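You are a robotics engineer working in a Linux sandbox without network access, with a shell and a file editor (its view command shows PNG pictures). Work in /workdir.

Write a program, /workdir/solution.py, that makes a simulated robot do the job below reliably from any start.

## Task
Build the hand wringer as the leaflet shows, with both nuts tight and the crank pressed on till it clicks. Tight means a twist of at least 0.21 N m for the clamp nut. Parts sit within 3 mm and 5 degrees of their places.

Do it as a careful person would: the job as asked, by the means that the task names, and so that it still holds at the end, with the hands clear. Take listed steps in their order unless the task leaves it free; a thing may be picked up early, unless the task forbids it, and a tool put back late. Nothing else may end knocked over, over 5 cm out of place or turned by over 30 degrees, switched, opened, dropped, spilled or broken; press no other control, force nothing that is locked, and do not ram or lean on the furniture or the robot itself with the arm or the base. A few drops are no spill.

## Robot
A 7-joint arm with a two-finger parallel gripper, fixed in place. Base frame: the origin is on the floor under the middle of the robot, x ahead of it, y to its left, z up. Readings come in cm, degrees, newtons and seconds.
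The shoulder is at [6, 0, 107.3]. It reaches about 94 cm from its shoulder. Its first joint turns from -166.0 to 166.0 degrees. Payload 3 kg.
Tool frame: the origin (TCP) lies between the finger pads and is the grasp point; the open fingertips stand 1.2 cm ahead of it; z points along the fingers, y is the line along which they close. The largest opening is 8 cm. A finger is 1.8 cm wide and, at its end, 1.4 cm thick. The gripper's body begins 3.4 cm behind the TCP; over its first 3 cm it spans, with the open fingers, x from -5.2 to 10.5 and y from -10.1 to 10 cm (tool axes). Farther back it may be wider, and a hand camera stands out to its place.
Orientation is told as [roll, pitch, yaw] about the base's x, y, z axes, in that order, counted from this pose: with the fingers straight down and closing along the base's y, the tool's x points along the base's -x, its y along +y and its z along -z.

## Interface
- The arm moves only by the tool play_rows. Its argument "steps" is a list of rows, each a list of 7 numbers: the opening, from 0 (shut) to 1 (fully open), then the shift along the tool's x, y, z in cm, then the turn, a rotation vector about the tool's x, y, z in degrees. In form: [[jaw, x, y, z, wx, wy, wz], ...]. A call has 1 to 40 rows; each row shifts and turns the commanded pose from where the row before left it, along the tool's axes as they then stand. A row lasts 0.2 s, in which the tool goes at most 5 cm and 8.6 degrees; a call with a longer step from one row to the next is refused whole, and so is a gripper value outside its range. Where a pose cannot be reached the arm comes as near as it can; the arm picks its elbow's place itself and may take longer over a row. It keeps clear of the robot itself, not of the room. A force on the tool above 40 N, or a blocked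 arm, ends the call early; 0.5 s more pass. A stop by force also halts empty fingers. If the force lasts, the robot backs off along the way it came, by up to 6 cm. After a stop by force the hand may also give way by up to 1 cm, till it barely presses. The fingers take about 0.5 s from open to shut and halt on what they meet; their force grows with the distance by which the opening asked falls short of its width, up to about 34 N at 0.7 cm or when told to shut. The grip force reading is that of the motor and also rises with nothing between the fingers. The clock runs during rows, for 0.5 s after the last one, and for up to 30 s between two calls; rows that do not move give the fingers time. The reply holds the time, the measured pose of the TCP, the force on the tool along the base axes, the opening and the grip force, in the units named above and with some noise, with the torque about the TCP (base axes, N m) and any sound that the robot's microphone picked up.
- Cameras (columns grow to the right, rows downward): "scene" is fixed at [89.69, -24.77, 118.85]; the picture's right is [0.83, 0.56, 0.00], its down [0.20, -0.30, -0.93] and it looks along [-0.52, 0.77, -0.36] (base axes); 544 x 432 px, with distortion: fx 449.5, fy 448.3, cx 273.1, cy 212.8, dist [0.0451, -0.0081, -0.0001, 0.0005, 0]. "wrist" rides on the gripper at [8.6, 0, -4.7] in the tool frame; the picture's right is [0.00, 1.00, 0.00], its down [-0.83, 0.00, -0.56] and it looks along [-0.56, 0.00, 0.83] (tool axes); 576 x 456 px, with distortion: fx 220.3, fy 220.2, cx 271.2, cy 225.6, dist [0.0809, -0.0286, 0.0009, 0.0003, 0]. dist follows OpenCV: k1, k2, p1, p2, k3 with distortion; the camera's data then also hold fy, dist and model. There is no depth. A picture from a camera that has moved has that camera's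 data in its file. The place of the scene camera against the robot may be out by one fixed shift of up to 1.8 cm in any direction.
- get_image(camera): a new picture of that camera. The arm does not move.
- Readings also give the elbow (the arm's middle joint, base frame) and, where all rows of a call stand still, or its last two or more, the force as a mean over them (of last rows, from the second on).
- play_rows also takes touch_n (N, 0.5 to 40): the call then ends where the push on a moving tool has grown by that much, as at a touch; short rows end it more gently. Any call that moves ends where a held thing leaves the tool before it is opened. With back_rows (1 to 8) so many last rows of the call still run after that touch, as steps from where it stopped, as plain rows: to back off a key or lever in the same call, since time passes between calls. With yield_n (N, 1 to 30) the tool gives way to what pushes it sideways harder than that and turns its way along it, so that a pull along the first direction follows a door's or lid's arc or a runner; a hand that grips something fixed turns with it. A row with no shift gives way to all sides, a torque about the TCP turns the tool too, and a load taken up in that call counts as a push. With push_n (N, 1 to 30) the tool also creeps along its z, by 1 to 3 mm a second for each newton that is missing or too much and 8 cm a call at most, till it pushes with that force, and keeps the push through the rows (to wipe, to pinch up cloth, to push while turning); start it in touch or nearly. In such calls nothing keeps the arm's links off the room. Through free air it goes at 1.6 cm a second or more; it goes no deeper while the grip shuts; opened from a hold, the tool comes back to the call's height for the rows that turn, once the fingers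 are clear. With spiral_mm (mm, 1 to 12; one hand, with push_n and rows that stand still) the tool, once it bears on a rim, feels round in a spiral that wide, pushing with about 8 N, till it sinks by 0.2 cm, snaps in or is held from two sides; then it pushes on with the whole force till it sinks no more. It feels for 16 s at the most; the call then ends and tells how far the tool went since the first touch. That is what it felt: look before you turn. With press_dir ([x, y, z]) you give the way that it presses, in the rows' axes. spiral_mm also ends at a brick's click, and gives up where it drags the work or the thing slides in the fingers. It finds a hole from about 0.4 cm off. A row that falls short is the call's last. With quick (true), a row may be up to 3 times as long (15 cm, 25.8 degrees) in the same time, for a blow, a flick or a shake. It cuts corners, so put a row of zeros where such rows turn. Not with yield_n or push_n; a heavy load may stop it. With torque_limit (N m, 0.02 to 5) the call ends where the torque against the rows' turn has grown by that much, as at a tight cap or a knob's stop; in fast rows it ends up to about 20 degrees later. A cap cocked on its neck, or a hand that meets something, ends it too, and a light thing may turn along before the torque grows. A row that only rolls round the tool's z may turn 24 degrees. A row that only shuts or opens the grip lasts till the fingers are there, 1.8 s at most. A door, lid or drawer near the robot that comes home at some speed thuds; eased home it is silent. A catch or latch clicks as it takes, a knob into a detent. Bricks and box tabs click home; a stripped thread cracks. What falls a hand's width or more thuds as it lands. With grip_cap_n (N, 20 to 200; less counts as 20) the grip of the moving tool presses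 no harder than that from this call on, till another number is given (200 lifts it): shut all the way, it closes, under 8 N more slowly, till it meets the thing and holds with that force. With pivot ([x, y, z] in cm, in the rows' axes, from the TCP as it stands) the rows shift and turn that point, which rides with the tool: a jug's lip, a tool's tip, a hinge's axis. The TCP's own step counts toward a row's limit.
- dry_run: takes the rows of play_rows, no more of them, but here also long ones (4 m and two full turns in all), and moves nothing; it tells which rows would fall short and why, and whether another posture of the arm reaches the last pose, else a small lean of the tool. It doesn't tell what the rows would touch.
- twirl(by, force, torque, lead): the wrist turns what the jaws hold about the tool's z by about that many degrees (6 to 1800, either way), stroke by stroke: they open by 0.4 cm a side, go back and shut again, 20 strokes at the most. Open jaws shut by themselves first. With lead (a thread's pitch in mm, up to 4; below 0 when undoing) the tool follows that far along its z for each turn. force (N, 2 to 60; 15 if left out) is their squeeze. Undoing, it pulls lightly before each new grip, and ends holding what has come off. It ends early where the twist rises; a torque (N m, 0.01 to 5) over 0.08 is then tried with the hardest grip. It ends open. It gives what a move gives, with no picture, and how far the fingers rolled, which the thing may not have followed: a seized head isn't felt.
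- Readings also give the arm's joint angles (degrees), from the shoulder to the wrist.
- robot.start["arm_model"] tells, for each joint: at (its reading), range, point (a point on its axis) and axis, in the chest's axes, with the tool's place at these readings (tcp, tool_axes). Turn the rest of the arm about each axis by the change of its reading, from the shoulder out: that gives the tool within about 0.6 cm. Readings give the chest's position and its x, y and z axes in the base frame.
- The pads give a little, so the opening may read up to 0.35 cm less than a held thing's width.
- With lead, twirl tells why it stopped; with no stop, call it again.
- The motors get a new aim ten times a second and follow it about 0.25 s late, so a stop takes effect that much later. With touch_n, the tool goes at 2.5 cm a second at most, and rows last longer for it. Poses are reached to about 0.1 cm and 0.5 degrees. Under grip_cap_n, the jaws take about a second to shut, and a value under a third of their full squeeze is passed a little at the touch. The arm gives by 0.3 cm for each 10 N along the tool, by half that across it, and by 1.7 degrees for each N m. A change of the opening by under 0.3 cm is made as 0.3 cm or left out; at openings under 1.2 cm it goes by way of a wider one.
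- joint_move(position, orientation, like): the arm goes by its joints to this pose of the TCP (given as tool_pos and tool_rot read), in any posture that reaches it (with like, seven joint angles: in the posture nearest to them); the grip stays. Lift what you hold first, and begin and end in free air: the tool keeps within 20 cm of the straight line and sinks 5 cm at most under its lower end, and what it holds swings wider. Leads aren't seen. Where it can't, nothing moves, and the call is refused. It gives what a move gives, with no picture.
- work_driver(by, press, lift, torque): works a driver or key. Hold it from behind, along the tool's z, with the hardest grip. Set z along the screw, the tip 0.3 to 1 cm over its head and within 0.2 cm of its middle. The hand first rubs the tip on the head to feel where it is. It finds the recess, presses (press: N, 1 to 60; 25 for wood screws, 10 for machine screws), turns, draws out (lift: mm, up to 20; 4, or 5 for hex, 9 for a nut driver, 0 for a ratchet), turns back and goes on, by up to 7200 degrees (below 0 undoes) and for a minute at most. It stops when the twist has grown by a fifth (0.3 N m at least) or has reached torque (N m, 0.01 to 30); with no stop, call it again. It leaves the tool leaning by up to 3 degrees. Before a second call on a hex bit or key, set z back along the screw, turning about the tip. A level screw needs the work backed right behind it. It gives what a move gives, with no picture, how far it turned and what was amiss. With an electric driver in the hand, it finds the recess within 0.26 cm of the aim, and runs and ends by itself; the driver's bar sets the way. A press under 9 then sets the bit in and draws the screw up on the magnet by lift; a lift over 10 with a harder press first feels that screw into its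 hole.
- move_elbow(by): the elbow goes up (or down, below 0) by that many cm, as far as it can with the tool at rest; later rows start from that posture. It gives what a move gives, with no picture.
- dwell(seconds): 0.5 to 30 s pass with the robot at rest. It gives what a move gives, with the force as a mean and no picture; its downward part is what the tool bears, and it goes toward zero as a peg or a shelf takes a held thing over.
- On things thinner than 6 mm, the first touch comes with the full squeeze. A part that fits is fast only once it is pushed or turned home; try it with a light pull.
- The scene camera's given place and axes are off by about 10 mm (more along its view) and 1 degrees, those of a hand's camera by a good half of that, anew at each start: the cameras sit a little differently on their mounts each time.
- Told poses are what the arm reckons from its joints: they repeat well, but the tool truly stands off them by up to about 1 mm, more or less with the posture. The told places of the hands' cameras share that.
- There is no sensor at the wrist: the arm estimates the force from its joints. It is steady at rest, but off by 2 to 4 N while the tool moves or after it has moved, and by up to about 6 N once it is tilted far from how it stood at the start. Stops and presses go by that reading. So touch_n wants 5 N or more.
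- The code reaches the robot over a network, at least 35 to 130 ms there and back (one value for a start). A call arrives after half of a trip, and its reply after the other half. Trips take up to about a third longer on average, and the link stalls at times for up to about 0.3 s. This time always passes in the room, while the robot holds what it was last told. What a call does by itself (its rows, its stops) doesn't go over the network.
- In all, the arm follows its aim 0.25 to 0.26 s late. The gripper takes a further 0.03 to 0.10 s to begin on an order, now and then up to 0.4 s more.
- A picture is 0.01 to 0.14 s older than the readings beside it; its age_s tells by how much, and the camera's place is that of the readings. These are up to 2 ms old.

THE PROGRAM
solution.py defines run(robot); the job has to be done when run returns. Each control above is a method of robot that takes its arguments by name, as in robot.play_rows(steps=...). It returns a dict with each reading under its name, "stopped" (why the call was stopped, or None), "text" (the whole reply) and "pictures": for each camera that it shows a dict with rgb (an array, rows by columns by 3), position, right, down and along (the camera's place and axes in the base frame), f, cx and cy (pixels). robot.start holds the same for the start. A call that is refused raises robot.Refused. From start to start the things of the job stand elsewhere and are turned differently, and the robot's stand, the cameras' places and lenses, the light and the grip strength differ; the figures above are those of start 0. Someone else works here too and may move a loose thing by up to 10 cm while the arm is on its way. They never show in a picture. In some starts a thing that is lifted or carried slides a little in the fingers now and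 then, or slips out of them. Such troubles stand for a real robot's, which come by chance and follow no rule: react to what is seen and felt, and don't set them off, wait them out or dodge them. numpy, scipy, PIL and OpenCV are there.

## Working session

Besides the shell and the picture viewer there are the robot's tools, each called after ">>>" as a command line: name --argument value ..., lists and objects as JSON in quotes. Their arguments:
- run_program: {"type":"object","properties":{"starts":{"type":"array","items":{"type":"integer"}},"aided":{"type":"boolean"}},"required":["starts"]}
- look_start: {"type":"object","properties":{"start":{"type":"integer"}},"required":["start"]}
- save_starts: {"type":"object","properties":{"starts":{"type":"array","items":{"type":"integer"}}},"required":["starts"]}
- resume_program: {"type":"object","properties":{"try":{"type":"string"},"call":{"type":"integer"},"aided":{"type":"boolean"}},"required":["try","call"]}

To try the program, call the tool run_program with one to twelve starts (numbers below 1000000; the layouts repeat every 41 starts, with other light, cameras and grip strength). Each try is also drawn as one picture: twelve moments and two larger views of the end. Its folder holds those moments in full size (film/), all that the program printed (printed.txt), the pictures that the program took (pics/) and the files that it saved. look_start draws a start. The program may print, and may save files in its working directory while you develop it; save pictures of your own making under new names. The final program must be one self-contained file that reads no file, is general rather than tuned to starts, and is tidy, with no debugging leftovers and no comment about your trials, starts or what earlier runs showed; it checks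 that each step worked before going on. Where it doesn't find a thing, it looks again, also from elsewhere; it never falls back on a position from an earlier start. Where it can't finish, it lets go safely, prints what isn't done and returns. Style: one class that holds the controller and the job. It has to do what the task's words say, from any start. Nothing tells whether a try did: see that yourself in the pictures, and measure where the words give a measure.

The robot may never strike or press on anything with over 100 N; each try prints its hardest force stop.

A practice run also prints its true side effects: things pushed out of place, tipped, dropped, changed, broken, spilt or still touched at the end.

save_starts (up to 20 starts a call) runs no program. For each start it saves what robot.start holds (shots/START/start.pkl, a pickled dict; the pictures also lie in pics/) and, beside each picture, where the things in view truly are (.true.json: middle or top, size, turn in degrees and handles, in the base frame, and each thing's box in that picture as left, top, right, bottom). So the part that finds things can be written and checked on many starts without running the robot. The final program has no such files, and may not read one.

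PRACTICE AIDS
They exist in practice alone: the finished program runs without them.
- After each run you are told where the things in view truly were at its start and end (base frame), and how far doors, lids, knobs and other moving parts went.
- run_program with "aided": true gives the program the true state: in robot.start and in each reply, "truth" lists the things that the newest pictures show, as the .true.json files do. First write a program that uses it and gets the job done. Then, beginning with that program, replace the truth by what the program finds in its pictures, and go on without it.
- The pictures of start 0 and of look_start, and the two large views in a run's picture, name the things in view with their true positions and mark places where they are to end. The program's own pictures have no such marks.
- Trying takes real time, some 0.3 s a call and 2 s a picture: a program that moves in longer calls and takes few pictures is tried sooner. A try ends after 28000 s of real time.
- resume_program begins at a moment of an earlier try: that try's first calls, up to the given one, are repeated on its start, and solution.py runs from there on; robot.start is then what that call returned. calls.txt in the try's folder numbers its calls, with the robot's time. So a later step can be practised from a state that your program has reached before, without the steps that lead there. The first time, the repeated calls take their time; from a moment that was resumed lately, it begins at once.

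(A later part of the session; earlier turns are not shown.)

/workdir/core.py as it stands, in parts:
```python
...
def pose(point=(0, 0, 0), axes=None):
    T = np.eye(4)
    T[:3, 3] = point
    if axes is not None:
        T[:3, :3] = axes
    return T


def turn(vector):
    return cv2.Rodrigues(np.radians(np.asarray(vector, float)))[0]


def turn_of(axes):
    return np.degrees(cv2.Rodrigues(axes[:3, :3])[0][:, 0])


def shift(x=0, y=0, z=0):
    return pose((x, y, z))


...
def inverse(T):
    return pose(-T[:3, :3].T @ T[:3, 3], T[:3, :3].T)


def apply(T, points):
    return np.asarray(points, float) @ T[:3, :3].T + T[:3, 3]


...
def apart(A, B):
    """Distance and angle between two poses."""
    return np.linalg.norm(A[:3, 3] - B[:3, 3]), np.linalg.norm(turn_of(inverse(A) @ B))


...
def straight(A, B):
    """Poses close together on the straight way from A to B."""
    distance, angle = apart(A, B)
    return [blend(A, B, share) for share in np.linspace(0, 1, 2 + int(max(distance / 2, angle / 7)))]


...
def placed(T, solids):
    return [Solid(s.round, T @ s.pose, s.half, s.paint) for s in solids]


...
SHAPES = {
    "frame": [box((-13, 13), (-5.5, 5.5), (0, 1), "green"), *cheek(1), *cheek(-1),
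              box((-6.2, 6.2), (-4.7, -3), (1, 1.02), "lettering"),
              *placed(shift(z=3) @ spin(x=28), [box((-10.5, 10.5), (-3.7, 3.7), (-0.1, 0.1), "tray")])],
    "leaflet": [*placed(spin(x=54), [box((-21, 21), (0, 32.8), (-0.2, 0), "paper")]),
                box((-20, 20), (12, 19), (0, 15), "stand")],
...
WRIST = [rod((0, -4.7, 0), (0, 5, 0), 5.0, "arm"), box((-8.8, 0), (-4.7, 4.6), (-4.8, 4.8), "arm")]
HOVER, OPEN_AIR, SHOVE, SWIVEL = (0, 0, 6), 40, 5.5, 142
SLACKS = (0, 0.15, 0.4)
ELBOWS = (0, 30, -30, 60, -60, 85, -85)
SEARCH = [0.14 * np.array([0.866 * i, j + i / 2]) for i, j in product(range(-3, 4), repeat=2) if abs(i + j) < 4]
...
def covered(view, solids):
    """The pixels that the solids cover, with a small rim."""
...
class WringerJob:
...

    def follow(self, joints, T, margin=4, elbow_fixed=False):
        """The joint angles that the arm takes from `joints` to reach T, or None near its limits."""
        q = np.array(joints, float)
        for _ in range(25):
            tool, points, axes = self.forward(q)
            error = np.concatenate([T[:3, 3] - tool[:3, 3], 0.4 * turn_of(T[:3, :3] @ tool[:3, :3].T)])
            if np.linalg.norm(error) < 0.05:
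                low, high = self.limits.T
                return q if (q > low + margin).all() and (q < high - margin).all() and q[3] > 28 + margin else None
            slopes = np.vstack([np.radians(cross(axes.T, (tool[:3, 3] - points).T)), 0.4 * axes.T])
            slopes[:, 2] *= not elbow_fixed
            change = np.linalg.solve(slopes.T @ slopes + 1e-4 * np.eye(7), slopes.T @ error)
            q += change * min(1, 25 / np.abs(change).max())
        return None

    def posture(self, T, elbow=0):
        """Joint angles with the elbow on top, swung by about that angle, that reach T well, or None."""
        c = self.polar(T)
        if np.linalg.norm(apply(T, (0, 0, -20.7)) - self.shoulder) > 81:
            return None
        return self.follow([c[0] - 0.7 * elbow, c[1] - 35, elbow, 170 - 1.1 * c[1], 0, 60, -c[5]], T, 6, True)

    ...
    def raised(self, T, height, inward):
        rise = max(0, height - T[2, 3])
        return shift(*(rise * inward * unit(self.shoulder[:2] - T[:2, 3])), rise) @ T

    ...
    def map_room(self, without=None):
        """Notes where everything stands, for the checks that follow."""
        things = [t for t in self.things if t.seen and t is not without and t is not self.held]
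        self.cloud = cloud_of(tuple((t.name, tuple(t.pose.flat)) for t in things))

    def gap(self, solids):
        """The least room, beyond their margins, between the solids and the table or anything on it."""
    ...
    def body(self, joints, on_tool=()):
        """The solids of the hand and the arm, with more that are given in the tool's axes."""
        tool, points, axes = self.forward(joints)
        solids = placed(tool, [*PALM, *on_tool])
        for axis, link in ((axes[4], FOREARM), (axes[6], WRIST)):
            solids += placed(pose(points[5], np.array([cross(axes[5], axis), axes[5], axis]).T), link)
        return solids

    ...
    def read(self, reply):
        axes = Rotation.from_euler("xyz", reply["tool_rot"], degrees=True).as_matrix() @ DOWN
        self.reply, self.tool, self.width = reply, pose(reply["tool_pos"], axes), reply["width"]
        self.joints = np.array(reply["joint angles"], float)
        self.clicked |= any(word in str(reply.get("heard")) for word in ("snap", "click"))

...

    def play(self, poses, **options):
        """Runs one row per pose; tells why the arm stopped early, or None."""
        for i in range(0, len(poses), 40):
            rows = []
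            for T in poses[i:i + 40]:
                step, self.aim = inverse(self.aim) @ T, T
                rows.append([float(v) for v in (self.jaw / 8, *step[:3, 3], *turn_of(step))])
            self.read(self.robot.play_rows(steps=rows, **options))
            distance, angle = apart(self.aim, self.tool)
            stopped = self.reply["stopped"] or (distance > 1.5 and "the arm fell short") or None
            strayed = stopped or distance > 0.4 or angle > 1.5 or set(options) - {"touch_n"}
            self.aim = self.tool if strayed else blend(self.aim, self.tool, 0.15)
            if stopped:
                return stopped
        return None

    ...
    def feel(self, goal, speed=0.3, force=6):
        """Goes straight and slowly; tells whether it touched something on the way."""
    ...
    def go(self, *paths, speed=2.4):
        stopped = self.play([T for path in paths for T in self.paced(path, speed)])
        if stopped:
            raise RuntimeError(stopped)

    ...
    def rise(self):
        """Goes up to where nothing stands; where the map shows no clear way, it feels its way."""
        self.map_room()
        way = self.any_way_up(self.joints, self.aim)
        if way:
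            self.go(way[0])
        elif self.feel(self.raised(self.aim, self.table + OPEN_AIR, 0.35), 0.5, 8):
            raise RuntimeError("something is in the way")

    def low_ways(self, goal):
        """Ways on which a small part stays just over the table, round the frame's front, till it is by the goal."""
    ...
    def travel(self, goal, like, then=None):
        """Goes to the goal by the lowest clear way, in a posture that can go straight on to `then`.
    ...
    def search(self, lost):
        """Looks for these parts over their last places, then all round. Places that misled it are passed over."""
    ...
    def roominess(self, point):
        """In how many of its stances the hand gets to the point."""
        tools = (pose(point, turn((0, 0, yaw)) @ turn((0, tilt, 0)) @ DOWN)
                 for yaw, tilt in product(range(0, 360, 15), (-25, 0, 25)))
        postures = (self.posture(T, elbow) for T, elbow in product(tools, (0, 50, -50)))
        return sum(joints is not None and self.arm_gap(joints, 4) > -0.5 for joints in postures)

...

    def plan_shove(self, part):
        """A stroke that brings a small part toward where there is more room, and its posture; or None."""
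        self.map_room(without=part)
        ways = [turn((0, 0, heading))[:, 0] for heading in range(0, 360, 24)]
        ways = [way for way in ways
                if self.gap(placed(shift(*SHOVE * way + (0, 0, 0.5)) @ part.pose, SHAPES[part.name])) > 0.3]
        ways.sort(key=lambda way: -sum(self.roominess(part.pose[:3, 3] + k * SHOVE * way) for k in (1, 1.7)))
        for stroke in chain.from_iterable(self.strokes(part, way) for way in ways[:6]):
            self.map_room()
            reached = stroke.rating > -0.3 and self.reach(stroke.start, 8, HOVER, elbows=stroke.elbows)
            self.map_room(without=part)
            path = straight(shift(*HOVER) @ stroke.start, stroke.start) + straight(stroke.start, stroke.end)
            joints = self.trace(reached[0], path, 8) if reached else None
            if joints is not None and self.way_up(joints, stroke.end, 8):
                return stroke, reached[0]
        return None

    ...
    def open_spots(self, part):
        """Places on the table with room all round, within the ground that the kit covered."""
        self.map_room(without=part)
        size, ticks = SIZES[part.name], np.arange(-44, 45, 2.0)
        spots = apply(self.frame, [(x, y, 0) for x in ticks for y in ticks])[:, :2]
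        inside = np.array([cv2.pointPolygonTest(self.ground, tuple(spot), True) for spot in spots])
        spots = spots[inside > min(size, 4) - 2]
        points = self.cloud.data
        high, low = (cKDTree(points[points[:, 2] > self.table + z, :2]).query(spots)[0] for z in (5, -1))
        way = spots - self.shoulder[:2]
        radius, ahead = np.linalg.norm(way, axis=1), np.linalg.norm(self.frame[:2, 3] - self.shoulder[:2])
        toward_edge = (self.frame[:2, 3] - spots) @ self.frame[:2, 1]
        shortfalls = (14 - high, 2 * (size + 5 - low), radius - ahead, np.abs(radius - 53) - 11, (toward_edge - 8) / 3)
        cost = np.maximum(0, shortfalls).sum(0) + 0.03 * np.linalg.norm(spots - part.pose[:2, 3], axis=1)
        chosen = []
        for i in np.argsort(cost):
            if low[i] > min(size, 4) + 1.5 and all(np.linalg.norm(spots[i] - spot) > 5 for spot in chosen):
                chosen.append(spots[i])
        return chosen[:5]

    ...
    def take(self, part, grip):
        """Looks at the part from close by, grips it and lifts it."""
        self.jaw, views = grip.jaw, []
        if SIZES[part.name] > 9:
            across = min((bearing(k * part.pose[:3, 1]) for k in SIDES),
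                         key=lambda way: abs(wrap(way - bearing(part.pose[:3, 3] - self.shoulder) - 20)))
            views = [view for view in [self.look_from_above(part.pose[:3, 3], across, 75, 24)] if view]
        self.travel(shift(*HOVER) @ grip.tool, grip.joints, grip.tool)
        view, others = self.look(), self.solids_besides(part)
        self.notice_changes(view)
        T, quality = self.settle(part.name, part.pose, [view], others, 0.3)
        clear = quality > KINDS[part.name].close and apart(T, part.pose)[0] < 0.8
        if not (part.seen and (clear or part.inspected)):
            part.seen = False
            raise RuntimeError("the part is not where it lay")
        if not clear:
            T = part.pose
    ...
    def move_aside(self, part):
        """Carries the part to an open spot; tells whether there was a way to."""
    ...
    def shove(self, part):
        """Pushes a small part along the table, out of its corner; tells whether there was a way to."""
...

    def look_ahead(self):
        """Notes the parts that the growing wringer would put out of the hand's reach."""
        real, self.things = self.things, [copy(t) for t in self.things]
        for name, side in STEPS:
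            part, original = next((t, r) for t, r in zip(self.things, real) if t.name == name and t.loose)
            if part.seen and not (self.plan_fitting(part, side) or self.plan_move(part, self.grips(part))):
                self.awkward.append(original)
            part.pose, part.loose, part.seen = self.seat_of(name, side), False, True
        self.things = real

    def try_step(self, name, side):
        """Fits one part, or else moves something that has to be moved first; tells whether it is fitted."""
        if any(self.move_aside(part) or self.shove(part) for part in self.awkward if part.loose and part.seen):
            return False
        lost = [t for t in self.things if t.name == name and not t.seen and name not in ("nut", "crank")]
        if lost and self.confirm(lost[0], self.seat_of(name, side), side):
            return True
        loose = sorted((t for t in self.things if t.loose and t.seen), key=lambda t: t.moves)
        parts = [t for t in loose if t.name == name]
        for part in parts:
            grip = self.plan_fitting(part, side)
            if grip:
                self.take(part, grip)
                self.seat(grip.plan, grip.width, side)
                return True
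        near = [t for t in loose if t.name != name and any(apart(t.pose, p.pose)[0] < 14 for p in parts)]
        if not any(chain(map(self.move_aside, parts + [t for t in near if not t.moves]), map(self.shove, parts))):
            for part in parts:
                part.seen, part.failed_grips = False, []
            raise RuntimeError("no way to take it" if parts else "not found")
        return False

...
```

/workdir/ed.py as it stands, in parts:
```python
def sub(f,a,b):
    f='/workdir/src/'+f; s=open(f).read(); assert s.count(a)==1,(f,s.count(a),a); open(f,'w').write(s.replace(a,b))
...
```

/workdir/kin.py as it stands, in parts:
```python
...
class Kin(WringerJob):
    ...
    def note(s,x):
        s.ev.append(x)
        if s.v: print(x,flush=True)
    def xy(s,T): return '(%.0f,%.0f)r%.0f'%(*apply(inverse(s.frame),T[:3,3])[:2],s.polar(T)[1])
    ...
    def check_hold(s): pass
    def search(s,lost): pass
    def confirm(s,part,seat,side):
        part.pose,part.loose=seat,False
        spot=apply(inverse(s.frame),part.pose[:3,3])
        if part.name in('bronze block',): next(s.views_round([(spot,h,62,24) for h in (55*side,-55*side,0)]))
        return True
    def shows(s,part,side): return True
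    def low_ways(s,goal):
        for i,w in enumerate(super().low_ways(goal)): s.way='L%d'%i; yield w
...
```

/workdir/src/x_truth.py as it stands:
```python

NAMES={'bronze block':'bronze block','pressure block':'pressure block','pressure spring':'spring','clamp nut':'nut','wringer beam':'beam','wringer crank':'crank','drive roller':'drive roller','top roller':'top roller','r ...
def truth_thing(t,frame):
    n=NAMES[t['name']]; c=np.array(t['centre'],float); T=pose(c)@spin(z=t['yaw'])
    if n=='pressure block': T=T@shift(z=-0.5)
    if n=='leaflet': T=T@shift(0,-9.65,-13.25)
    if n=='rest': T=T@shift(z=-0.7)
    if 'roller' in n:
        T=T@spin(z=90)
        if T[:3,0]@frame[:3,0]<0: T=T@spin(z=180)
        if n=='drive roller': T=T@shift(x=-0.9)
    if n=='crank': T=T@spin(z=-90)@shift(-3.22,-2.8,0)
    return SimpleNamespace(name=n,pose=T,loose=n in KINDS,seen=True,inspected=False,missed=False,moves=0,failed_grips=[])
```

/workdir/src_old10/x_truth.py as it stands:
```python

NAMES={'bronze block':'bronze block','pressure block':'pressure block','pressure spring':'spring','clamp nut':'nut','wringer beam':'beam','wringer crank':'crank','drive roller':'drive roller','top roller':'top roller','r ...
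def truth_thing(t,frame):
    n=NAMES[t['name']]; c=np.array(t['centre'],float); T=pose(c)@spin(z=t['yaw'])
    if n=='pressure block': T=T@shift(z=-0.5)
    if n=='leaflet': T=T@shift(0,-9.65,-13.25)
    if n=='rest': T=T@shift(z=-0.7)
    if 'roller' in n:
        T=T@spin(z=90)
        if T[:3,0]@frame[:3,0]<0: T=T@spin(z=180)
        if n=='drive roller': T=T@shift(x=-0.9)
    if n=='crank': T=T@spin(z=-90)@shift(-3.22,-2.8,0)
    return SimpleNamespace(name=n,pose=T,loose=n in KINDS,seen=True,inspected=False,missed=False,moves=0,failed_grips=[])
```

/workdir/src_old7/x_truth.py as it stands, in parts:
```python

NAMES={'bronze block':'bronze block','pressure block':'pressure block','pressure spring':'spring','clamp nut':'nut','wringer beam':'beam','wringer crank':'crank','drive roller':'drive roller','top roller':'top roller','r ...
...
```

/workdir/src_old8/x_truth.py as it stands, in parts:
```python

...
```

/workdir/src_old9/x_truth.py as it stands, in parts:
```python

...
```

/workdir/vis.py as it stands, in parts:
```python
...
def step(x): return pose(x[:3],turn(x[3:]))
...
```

```bash
cd /workdir; grep -H -E "awkward \['|\] shove" runs/03[5-9]*/log.txt runs/04*/log.txt | cut -c1-220; ls *.out /tmp/*.out /tmp/kin* 2>/dev/null; cat ed.py
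```

```text
runs/035_start15/log.txt:[13 23] awkward ['crank'] cpu 32
runs/038_start28/log.txt:[12 23] awkward ['pressure block'] cpu 38
runs/039_start32/log.txt:[14 28] awkward ['nut'] cpu 48
runs/039_start40/log.txt:[13 23] awkward ['pressure block'] cpu 23
runs/039_start42/log.txt:[12 22] awkward ['spring'] cpu 33
runs/040_start47/log.txt:[12 22] awkward ['bronze block'] cpu 33
runs/040_start65/log.txt:[15 27] awkward ['pressure block'] cpu 40
runs/040_start72/log.txt:[15 29] awkward ['bronze block', 'pressure block'] cpu 40
runs/040_start80/log.txt:[12 24] awkward ['bronze block', 'nut', 'nut'] cpu 64
runs/042_start113/log.txt:[12 22] awkward ['bronze block', 'pressure block'] cpu 30
runs/042_start113/log.txt:[12 22] shove bronze block [-11.7  11.7   1.1] ('rating 0.38', array([  27.7,   36. , -120.9,    1.4,   42.8]), array([-5.4, -0.9, -0. ])) cpu 110
runs/042_start65/log.txt:[15 27] awkward ['pressure block'] cpu 28
runs/042_start72/log.txt:[15 29] awkward ['bronze block', 'pressure block'] cpu 29
runs/042_start72/log.txt:[15 29] shove bronze block [-11.7  11.7   1.1] ('rating 0.38', array([  27.7,   36. , -120.9,    1.4,   42.8]), array([-5.4, -0.9, -0. ])) cpu 114
runs/045_start211/log.txt:[15 27] awkward ['bronze block'] cpu 27
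runs/045_start211/log.txt:[15 27] shove bronze block [  6.3 -25.5   1.1] ('rating 0.70', array([-0.8,  0.1, 54.9,  0.9, 62.3]), array([ 4.9, -2.5, -0. ])) cpu 160
runs/045_start211/log.txt:[21 72] shove bronze block [  6.3 -25.5   1.1] ('rating 0.64', array([ -3.8,  16.5,  37.8,   1.1, -26.9]), array([ 4.9, -2.5, -0. ])) cpu 309
runs/045_start211/log.txt:[22 103] shove bronze block [  6.3 -25.5   1.1] ('rating 0.63', array([-5.6, 20.4, 37.8,  1.2, 32.8]), array([5.1, 2. , 0. ])) cpu 408
runs/045_start211/log.txt:[23 134] shove bronze block [  6.3 -25.5   1.1] ('rating 0.61', array([14.8, 22.1, 29.4,  1.3, 10.5]), array([ 4.9, -2.5, -0. ])) cpu 555
runs/045_start211/log.txt:[24 164] shove bronze block [  6.3 -25.5   1.1] ('rating 0.63', array([-4.2, 21.7, 37.2,  1.3, 44.6]), array([5.1, 2. , 0. ])) cpu 652
/tmp/kin.time
kin.out
def sub(f,a,b):
    f='/workdir/src/'+f; s=open(f).read(); assert s.count(a)==1,(f,s.count(a),a); open(f,'w').write(s.replace(a,b))
def between(f,a,b,new):
    f='/workdir/src/'+f; s=open(f).read(); i=s.index(a); k=s.index(b,i) if b else len(s); open(f,'w').write(s[:i]+new+s[k:])
```

```bash
cd /workdir; cat kin.out | cut -c1-260; cat /tmp/kin.time
```

```text
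 0 ok    81s jm5 pre[l27 e0]>(-16,10)r79 ROUGH10.4 pr:L5 br:L7 br:L7 pr:L2 pr:L2 spr[l0 e-62] sp:JM(7,13)r78 spr[l0 e64] sp:L6 nu:L2 nut[l35 e-1]>(15,11)r77 nu:JM(15,11)r77 nu:L4 cra>(-24,-1)r73 cr:L6 cr:L0
 1 ok    36s jm2 spr[l28 e-1]>(14,1)r67 sp:L0 br:L3 br:L7 pr:L6 pr:L6 sp:L2 sp:L6 nu:L0 nut[l0 e33] nu:L4 cra[l0 e-33]>(-22,-4)r69 cr:L0 cr:L6
 2 ok    62s jm7 pre>(-9,11)r72 ROUGH3.4 pr:D9(-9,11)r73 br:L5 br:L7 pr:L2 pre[l7 e-33]>(6,11)r68 pr:JM(6,11)r68 pr:L2 sp:L4 spr[l7 e34] sp:D0(18,6)r62 nu:L0 nu:L6 cra[l0 e-63] cr:D12(-19,6)r72
 3 ok    63s jm2 br:D0(-20,-24)r43 br:L7 pr:L6 pr:L2 sp:D0(-8,13)r69 sp:L6 nut[l21 e0]>(3,12)r66 nu:D12(3,12)r67 nu:L4 nut[l28 e-0]>(9,10)r64 nu:D15(9,11)r65 nu:L2 cra>(-27,7)r71 cr:L0 cr:L6
 4 ok   108s jm5 nut[l26 e37]>(-5,13)r84 ROUGH8.0 nu:D12(-4,12)r84 cra[l35 e-30]>(-22,8)r85 cr:L7 bro[l49 e29] br:D1(-18,-6)r71 br:L3 pr:L4 pr:L6 spr[l7 e33] sp:L2 sp:L6 nu:L0 nut[l21 e31]>(22,11)r80 nu:L2 nu:L4 cr:L6
 5 ok    15s jm6 br:L3 br:L3 pr:D0(-20,-21)r46 pre[l21 e-1] pr:JM(18,8)r59 sp:L2 sp:D0(38,4)r60 nu:L0 nu:D3(39,-1)r56 cra[l0 e-64] cr:D18(-20,12)r71
 6 ok   169s jm7 pr:L4 pr:L3 spr[l0 e-66] sp:JM(9,10)r60 sp:L6 nut[l0 e37] nu:L2 nu:L4 cra[l0 e-35] cr:JM(-18,5)r60
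 7 ok    36s jm3 br:L5 br:L3 pr:L4 pr:L6 sp:L2 sp:L6 nut[l0 e34] nu:L0 nut[l28 e0]>(-4,11)r69 nu:D12(-4,11)r69 nu:L4 cra[l0 e-33] cr:L6
 8 ok    55s jm4 br:L5 br:L7 pr:L6 pr:L6 sp:D0(1,12)r69 sp:L6 nu:L0 nut[l28 e-0]>(6,10)r66 nu:JM(6,10)r66 nu:L4 cr:L6
 9 ok    31s jm5 bro[l0 e34] br:L6 bro[l7 e-62]>(-19,12)r80 br:JM(-19,12)r80 br:L2 pr:L5 pre[l14 e-32] pr:D0(16,11)r71 sp:D0(1,11)r73 sp:L6 nu:L0 nu:L4 cr:D12(-22,1)r72
10 ok    50s jm5 bro[l8 e78]>(-6,10)r73 ROUGH4.1 br:D12(-6,10)r73 br:L3 br:L2 pr:L2 pr:L6 sp:L2 sp:L6 nut[l0 e34] nu:L0 nu:L4 cra[l0 e-32] cr:D12(-19,6)r73
11 ok    59s jm7 cra>(-29,4)r86 ROUGH6.4 cr:L6 br:L3 br:L3 pre[l28 e7] pr:D0(-15,-8)r68 pre[l49 e-1] pr:D1(17,-0)r57 sp:L2 spr[l21 e-0] sp:D0(13,9)r67 be:JM(-33,-13)r79 nut[l0 e34] nu:L0 nut[l28 e-0]>(7,9)r69 nu:D0(7,9)r69 nu:D3(26,8)r63 cra>(-12,-18)r59 cr:L2
12 ok    28s jm5 br:L5 br:D0(31,11)r69 pr:D0(-20,-11)r53 pr:L2 sp:L2 sp:D0(22,-17)r39 nu:L0 nu:L4 cra[l0 e-34]>(-20,5)r66 cr:JM(-19,5)r66 cr:L0
13 ok    84s jm9 bro>(10,-8)r41 ROUGH5.0 br:D9(9,-8)r41 br:D0(-22,-20)r40 br:L3 pr:L4 pr:L2 sp:L2 spr[l0 e67] sp:D0(20,6)r57 nu:L2 nu:L4 cra[l0 e-35] cr:D21(-20,4)r59
14 ok    57s jm2 cra[l26 e-3]>(-22,7)r84 ROUGH8.3 cr:L3 bro[l35 e4] br:D1(-17,-4)r72 br:L3 pr:L6 pr:L2 spr[l0 e32] sp:D0(-0,10)r78 sp:L6 nu:L0 nut[l28 e31]>(26,20)r86 nu:L2 nu:L4 cr:L0
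15 ok    41s jm3 cra[l7 e-32]>(-23,6)r76 cr:L4 br:L5 br:L3 pre[l21 e0] pr:L3 pr:L2 sp:L2 sp:D0(6,14)r75 nu:L0 nu:L4 cr:L6
16 ok    26s jm2 br:L3 br:L3 pr:L4 pre[l0 e34]>(-1,9)r66 pr:D12(-1,9)r66 pr:L2 sp:L4 sp:L6 nu:L0 nu:L4 cra>(-25,0)r69 cr:L6 cr:L0
17 ok    65s jm7 bro[l4 e52]>(-5,9)r77 ROUGH4.9 br:D12(-5,9)r77 br:L4 br:L3 pre[l21 e0] pr:D0(-27,7)r84 pr:L2 sp:L4 spr[l7 e33] sp:L6 nu:L0 nut>(39,11)r81 nu:L2 nu:L4 cra[l0 e-63]>(-23,-0)r75 cr:JM(-22,-0)r75 cr:L0
18 ok    66s jm6 spr[l40 e-6]>(12,9)r79 ROUGH16.6 sp:D12(12,9)r79 nut[l7 e32]>(1,10)r79 nu:D12(1,10)r79 br:D2(-38,-4)r76 bro[l7 e62] br:L3 pr:L2 pr:L6 sp:L4 sp:L6 nu:L2 nu:L2 cra>(-21,-2)r70 cr:L0 cr:L6
19 ok    22s jm5 bro[l21 e1] br:L5 br:L5 pr:L4 pre[l42 e0] pr:D0(9,8)r59 spr[l0 e35] sp:D0(25,5)r59 sp:D0(9,12)r63 nu:L2 nu:L4 cra[l0 e-33] cr:D21(-23,9)r66
20 ok    20s jm3 br:L3 bro>(-7,-24)r41 br:L7 br:L3 pre[l0 e64] pr:D0(-8,9)r68 pre[l0 e-34]>(5,8)r62 pr:JM(5,8)r62 pr:L2 sp:D0(5,13)r66 sp:D3(35,2)r54 nu:L0 nu:L6 cra>(-19,7)r72 cr:L4 cr:L0
21 ok    24s jm7 br:D3(-34,2)r75 br:L3 pre[l7 e-65] pr:JM(8,9)r61 pre[l14 e-34] pr:D4(17,9)r60 sp:L2 spr[l7 e33] sp:D0(-7,8)r64 nu:L0 nu:L6 cra>(-27,2)r70 cr:L6 cr:L0
22 ok    23s jm3 br:L5 br:D0(28,10)r77 pr:L2 pre[l21 e-0]>(19,6)r68 pr:L6 pr:L2 sp:D0(15,-10)r52 spr[l35 e-0] sp:D3(16,1)r62 nu:L2 nu:L4 cra>(-25,-0)r58 cr:L2 cr:L6
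23 ok    21s jm5 bro[l28 e-0] br:D0(-13,11)r68 br:L7 pr:D0(-38,14)r79 pre[l35 e-0]>(5,8)r64 pr:D12(5,8)r64 pr:L2 spr[l7 e-33] sp:D0(10,12)r69 sp:D0(20,-14)r47 nu:L2 nut[l0 e66] nu:L4 cra[l0 e-34] cr:L6
24 ok    45s jm7 pre[l7 e63]>(-7,10)r75 pr:D12(-7,10)r75 br:L7 br:L7 dri[l7 e-36] pr:L2 pr:L2 spr[l0 e34] sp:L2 sp:L6 nu:L0 nu:L6 cra>(-26,2)r77 cr:L6 cr:L0
25 ok    35s jm2 br:L7 br:L3 pr:L2 pre>(-2,12)r72 pr:D6(-2,12)r72 pr:L2 sp:L2 sp:L6 nut[l0 e34] nu:L0 nut[l7 e36]>(18,1)r60 nu:L2 nu:L4 cr:D12(-22,0)r68
26 ok    39s jm9 br:L7 br:L3 pre[l7 e-34]>(-18,-0)r63 pr:L2 pr:L2 pre>(7,12)r73 pr:D12(7,13)r74 pr:L0 spr[l7 e64] sp:D3(17,5)r68 sp:L6 nu:L2 nut[l14 e35]>(23,5)r70 nu:L6 nu:L4 cra[l0 e-32]>(-22,8)r73 cr:L4 cr:L6
27 ok     9s jm3 br:D1(-29,-12)r51 bro[l28 e-2]>(28,22)r81 br:L1 br:D1(28,-8)r54 pr:L2 pr:L6 sp:D0(13,-8)r48 sp:D3(36,0)r65 nu:L2 nu:L4 cr:L6
28 ok    31s jm4 pre[l21 e0]>(-7,9)r69 pr:D12(-7,9)r70 br:L3 br:L7 pre[l21 e-0] pr:D0(12,11)r70 pr:L2 sp:L2 sp:L6 nu:L2 nut[l14 e-32]>(18,10)r71 nu:JM(18,11)r71 nu:L4 cra>(-20,-8)r57 cr:L0 cr:L6
29 ok    25s jm6 br:L4 br:L7 pr:L4 pre[l28 e-7] pr:D2(24,-1)r64 sp:L2 spr[l21 e0] sp:L4 nu:L0 nut[l21 e-0]>(15,10)r74 nu:JM(16,10)r74 nu:L4 cra[l0 e-32]>(-22,2)r73 cr:L0 cr:L6
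30 ok    35s jm5 br:L5 bro[l0 e-64] br:D0(1,11)r68 pr:L2 pre[l28 e-3] pr:JM(21,1)r65 sp:D0(41,-7)r71 spr[l28 e0] sp:D3(17,5)r67 nu:L2 nut[l21 e0]>(17,10)r71 nu:D12(16,10)r71 nu:L2 cra>(-26,2)r60 cr:L0 cr:L6
31 ok   127s jm6 pre[l10 e-60]>(9,12)r78 ROUGH7.0 pr:JM(9,12)r78 pr:L4 pr:L2 sp:L2 spr[l28 e-0] sp:L2 nu:L0 nut>(24,9)r77 nu:L0 nu:L4 cr:L6
32 ok    43s jm6 nut>(3,9)r70 nu:D12(3,9)r70 bro[l0 e34] br:L2 bro>(-4,11)r72 br:D12(-4,11)r72 br:L2 pr:L6 pre[l0 e34] pr:L2 sp:L2 sp:L6 nu:L2 nut>(36,13)r80 nu:L2 nu:L4 cra>(-23,-6)r62 cr:L0 cr:L6
33 ok    46s jm6 br:L7 br:L5 pr:L4 pre[l0 e-33]>(7,11)r70 pr:D12(7,11)r70 pr:L2 sp:L2 sp:L6 nut[l0 e65] nu:L0 nut[l21 e0]>(13,11)r70 nu:D12(13,11)r70 nu:L2 cra[l0 e-62] cr:L6
34 ok    24s jm3 br:L3 br:D0(32,6)r64 pr:D0(3,10)r64 pre>(20,-1)r54 pr:L0 pr:L2 sp:L2 sp:D2(31,-2)r56 nu:L0 nut[l0 e66] nu:L4 cra>(-27,0)r65 cr:L6 cr:L0
35 ok    35s jm6 br:L5 br:L7 pr:L2 pre>(2,12)r69 pr:D6(2,13)r69 pr:L2 spr[l14 e-65] sp:D3(-16,-1)r63 sp:L6 nu:L0 nut[l0 e65] nu:L4 cra[l0 e-33]>(-21,6)r72 cr:JM(-21,6)r71 cr:L0
36 ok    26s jm4 br:L2 bro>(3,12)r69 br:D12(3,12)r69 br:L3 pr:L6 pre[l0 e65] pr:L2 spr[l42 e-3] sp:D0(-3,-7)r52 spr[l21 e0] sp:D0(12,10)r66 nu:L0 nut>(26,21)r78 nu:L2 nu:L4 cr:L6
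37 ok    38s jm8 br:L7 br:L3 pre[l21 e-0] pr:D0(-8,11)r67 pre[l0 e36] pr:L2 sp:L2 spr[l7 e36] sp:L6 nut[l0 e33] nu:L0 nut[l21 e0]>(16,10)r65 nu:JM(16,11)r65 nu:L4 cra[l0 e-33] cr:D18(-20,8)r69
38 ok    34s jm6 br:L7 br:L3 pr:L6 pr:L2 sp:D0(-2,12)r73 sp:L6 nu:L2 nut[l21 e-0]>(-13,11)r73 nu:D9(-13,11)r73 nu:L2 cra>(-24,0)r66 cr:L0 cr:L6
39 ok    71s jm6 bro[l12 e-24]>(24,6)r78 ROUGH4.8 br:D9(24,6)r78 nut[l0 e-32]>(3,11)r74 nu:D12(3,11)r74 nut[l0 e-63]>(9,10)r76 nu:D12(9,10)r76 br:JM(-30,-10)r51 br:L0 pr:D0(-26,8)r68 pre[l35 e-0] pr:L7 sp:L2 sp:D3(30,4)r81 nu:L2 nu:L2 cra>(-23,-4)r56 cr:L0 cr:
40 ok    34s jm4 pre>(18,9)r76 ROUGH3.8 pr:L5 br:L3 br:L7 pr:L4 pr:L2 spr[l0 e32] sp:D0(2,9)r75 sp:L6 nu:L2 nut[l0 e32] nu:L4 cra>(-24,-3)r68 cr:L0 cr:L6

real	16m38.844s
user	32m19.020s
sys	0m0.340s
```

```bash
cd /workdir; cp -r src src_old11; cat > /tmp/e1.py <<'EOF'
from ed import *
sub('p1_models.py','HOVER, OPEN_AIR, SHOVE, SWIVEL = (0, 0, 6), 40, 5.5, 142\n',
 'HOVER, OPEN_AIR, SHOVE, SWIVEL = (0, 0, 6), 40, 5.5, 142\nNEAREST, FARTHEST = 32, 81\n')
sub('p3_arm.py','''    def follow(self, joints, T, margin=4, elbow_fixed=False):
        """The joint angles that the arm takes from `joints` to reach T, or None near its limits."""
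        q = np.array(joints, float)
''','''    def stretch(self, T):
        """How far the wrist is from the shoulder with the tool at that pose."""
        return np.linalg.norm(apply(T, (0, 0, -20.7)) - self.shoulder)

    def follow(self, joints, T, margin=4, elbow_fixed=False):
        """The joint angles that the arm takes from `joints` to reach T, or None near its limits or its own body."""
        if self.stretch(T) < NEAREST:
            return None
        q = np.array(joints, float)
''')
sub('p3_arm.py','if np.linalg.norm(apply(T, (0, 0, -20.7)) - self.shoulder) > 81:','if self.stretch(T) > FARTHEST:')
sub('p3_arm.py','''    def play(self, poses, **options):
        """Runs one row per pose; tells why the arm stopped early, or None."""
        for i in range(0, len(poses), 40):
            rows = []
            for T in poses[i:i + 40]:
                step, self.aim = inverse(self.aim) @ T, T
                rows.append([float(v) for v in (self.jaw / 8, *step[:3, 3], *turn_of(step))])
            self.read(self.robot.play_rows(steps=rows, **options))
''','''    def rows_through(self, poses):
        steps = (inverse(A) @ B for A, B in zip([self.aim, *poses], poses))
        return [[float(v) for v in (self.jaw / 8, *step[:3, 3], *turn_of(step))] for step in steps]

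    def in_reach(self, goal):
        """Asks the robot whether it could go straight there."""
        return "fall short" not in self.robot.dry_run(steps=self.rows_through(straight(self.aim, goal)[:40]))["text"]

    def play(self, poses, **options):
        """Runs one row per pose; tells why the arm stopped early, or None."""
        for batch in (poses[i:i + 40] for i in range(0, len(poses), 40)):
            rows, self.aim = self.rows_through(batch), batch[-1]
            self.read(self.robot.play_rows(steps=rows, **options))
''')
sub('p3_arm.py','''        if way:
            self.go(way[0])
        elif self.feel(self.raised(self.aim, self.table + OPEN_AIR, 0.35), 0.5, 8):
            raise RuntimeError("something is in the way")
''','''        if way:
            return self.go(way[0])
        tops = [self.raised(self.aim, self.table + OPEN_AIR, inward) for inward in (0.35, 0, -0.45, -1)]
        if self.feel(next(filter(self.in_reach, tops), tops[0]), 0.5, 8):
            raise RuntimeError("something is in the way")
''')
sub('p5_grasps.py','''    def plan_shove(self, part):
        """A stroke that brings a small part toward where there is more room, and its posture; or None."""
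        self.map_room(without=part)
        ways = [turn((0, 0, heading))[:, 0] for heading in range(0, 360, 24)]
        ways = [way for way in ways
                if self.gap(placed(shift(*SHOVE * way + (0, 0, 0.5)) @ part.pose, SHAPES[part.name])) > 0.3]
        ways.sort(key=lambda way: -sum(self.roominess(part.pose[:3, 3] + k * SHOVE * way) for k in (1, 1.7)))
''','''    def inland(self, point):
        """How far the point lies within the ground that the kit covered."""
        return cv2.pointPolygonTest(self.ground, tuple(point[:2]), True)

    def plan_shove(self, part):
        """A stroke that brings a small part toward more room, not toward the table's edge, and its posture; or None."""
        self.map_room(without=part)
        spot, ways = part.pose[:3, 3], [turn((0, 0, heading))[:, 0] for heading in range(0, 360, 24)]
        ways = [way for way in ways if self.inland(spot + SHOVE * way) > min(0, self.inland(spot))
                and self.gap(placed(shift(*SHOVE * way + (0, 0, 0.5)) @ part.pose, SHAPES[part.name])) > 0.3]
        ways.sort(key=lambda way: -sum(self.roominess(spot + k * SHOVE * way) for k in (1, 1.7)))
''')
sub('p5_grasps.py','''        inside = np.array([cv2.pointPolygonTest(self.ground, tuple(spot), True) for spot in spots])
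        spots = spots[inside > min(size, 4) - 2]
''','''        spots = spots[[self.inland(spot) > min(size, 4) - 2 for spot in spots]]
''')
sub('p6_job.py','''        self.travel(shift(*HOVER) @ grip.tool, grip.joints, grip.tool)
        view, others''','''        part.failed_grips.append(grip.tool)
        self.travel(shift(*HOVER) @ grip.tool, grip.joints, grip.tool)
        part.failed_grips.pop()
        view, others''')
sub('p6_job.py','''    def look_ahead(self):''','''    def make_way(self, parts):
        """Moves one of the parts to open ground, or else one that lies next to them; tells whether it could."""
        near = [t for t in self.things if t.loose and t.seen and not t.moves and all(t is not p for p in parts)
                and any(apart(t.pose, p.pose)[0] < 14 for p in parts)]
        return any(chain(map(self.move_aside, parts + near), map(self.shove, parts)))

    def look_ahead(self):''')
sub('p6_job.py','if any(self.move_aside(part) or self.shove(part) for part in self.awkward if part.loose and part.seen):','if any(self.make_way([part]) for part in self.awkward if part.loose and part.seen):')
sub('p6_job.py','''        loose = sorted((t for t in self.things if t.loose and t.seen), key=lambda t: t.moves)
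        parts = [t for t in loose if t.name == name]
''','''        parts = sorted((t for t in self.things if t.name == name and t.loose and t.seen), key=lambda t: t.moves)
''')
sub('p6_job.py','''        near = [t for t in loose if t.name != name and any(apart(t.pose, p.pose)[0] < 14 for p in parts)]
        if not any(chain(map(self.move_aside, parts + [t for t in near if not t.moves]), map(self.shove, parts))):
''','''        if not self.make_way(parts):
''')
EOF
PYTHONPATH=. python3 /tmp/e1.py && ./mk.sh x_lib.py x_truth.py e_job.py && python3 - <<'EOF'
s=open('kin.py').read()
s=s.replace("    def search(s,lost): pass\n","    def search(s,lost):\n        for t in lost: t.seen=True\n    def in_reach(s,T): s.note('!fallback'); return True\n    def shove(s,part):\n        x=s.xy(part.pose); r=super().shove(part)\n        if r: s.note('SHOVE'+x+s.xy(part.pose))\n        return r\n")
open('kin.py','w').write(s)
EOF
cp kin.out kin_old.out; awk 'length>120' core.py; time timeout 570 python3 kin.py 6 31
```

```text
 6 ok    39s jm6 top>(-1,-19)r32 bro[l21 e2]>(6,-26)r25 br:L6 br:L2 br:L3 pr:L4 pr:L3 spr[l0 e-66] sp:JM(9,10)r60 sp:D0(4,-8)r43 nut[l0 e37] nu:L2 nu:L4 cra[l0 e-35] cr:JM(-18,5)r60
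31 ok   145s jm6 SHOVE(-12,12)r80(-17,11)r81 bro>(-17,11)r81 ROUGH8.1 br:D12(-19,12)r82 pre[l5 e-32]>(9,12)r78 ROUGH6.4 pr:D12(7,12)r77 br:L2 br:L3 pr:L4 pr:L2 sp:L2 spr[l28 e-0] sp:L2 nu:L0 nut>(24,9)r77 nu:L2 nu:L4 cr:L6
real	2m26.746s
user	3m4.349s
sys	0m0.175s
```

```bash
cd /workdir; echo "045_start211 15" > resume.txt; (nohup python3 kin.py > kin.out 2>/tmp/kin.err &)
```

```text
(no output)
```

>>> resume_program --try "045_start211" --call 21 --aided true

```text
start 211: the program ran to its end; ended at 1188 s after 362 calls; force stops 0; side effects: none; picture: runs/047_start211/film.png
truly, at the start (base frame, cm): drive roller middle [29.5, 30.5, 76.7], turned -134.0 degrees; top roller middle [24.4, 26.5, 76.7], turned -134.0 degrees; bronze block middle [25.3, 16.4, 75.1], turned 50.0 degrees; pressure block middle [17.8, 51.1, 75.4], turned -61.0 degrees; pressure spring middle [51.9, 39.4, 75.2], turned -87.0 degrees; bronze block middle [48.8, 18.5, 75.1], turned -140.0 degrees; pressure block middle [61.3, 29.4, 75.4], turned 33.0 degrees; pressure spring middle [36.5, 30.8, 75.2], turned -112.0 degrees; wringer beam middle [8.8, 58.8, 74.6], turned 53.0 degrees; clamp nut middle [55.5, 23.8, 74.8], turned -80.0 degrees; clamp nut middle [60.6, 17.0, 74.8], turned -46.0 degrees; wringer crank middle [25.7, 54.6, 75.0], turned 43.0 degrees
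truly, at the end (base frame, cm): drive roller middle [39.5, 38.3, 82.4], turned -135.0 degrees; top roller middle [38.9, 38.8, 86.1], turned 45.0 degrees; bronze block middle [31.0, 46.7, 80.5], turned 135.0 degrees; pressure block middle [31.1, 46.6, 88.3], turned -45.0 degrees; pressure spring middle [46.7, 31.0, 90.0], turned -53.0 degrees; bronze block middle [46.6, 31.1, 80.5], turned 135.0 degrees; pressure block middle [46.7, 31.1, 88.4], turned -45.0 degrees; pressure spring middle [31.1, 46.6, 89.9], turned 78.0 degrees; wringer beam middle [39.6, 39.6, 91.9], turned -45.0 degrees; clamp nut middle [32.6, 48.2, 93.3], turned -106.0 degrees; clamp nut middle [48.2, 32.6, 93.3], turned -60.0 degrees; wringer crank middle [50.0, 27.9, 79.6], turned 46.0 degrees; wringer leaflet middle [61.4, 56.2, 87.3], turned -32.0 degrees
The wringer is built.
```

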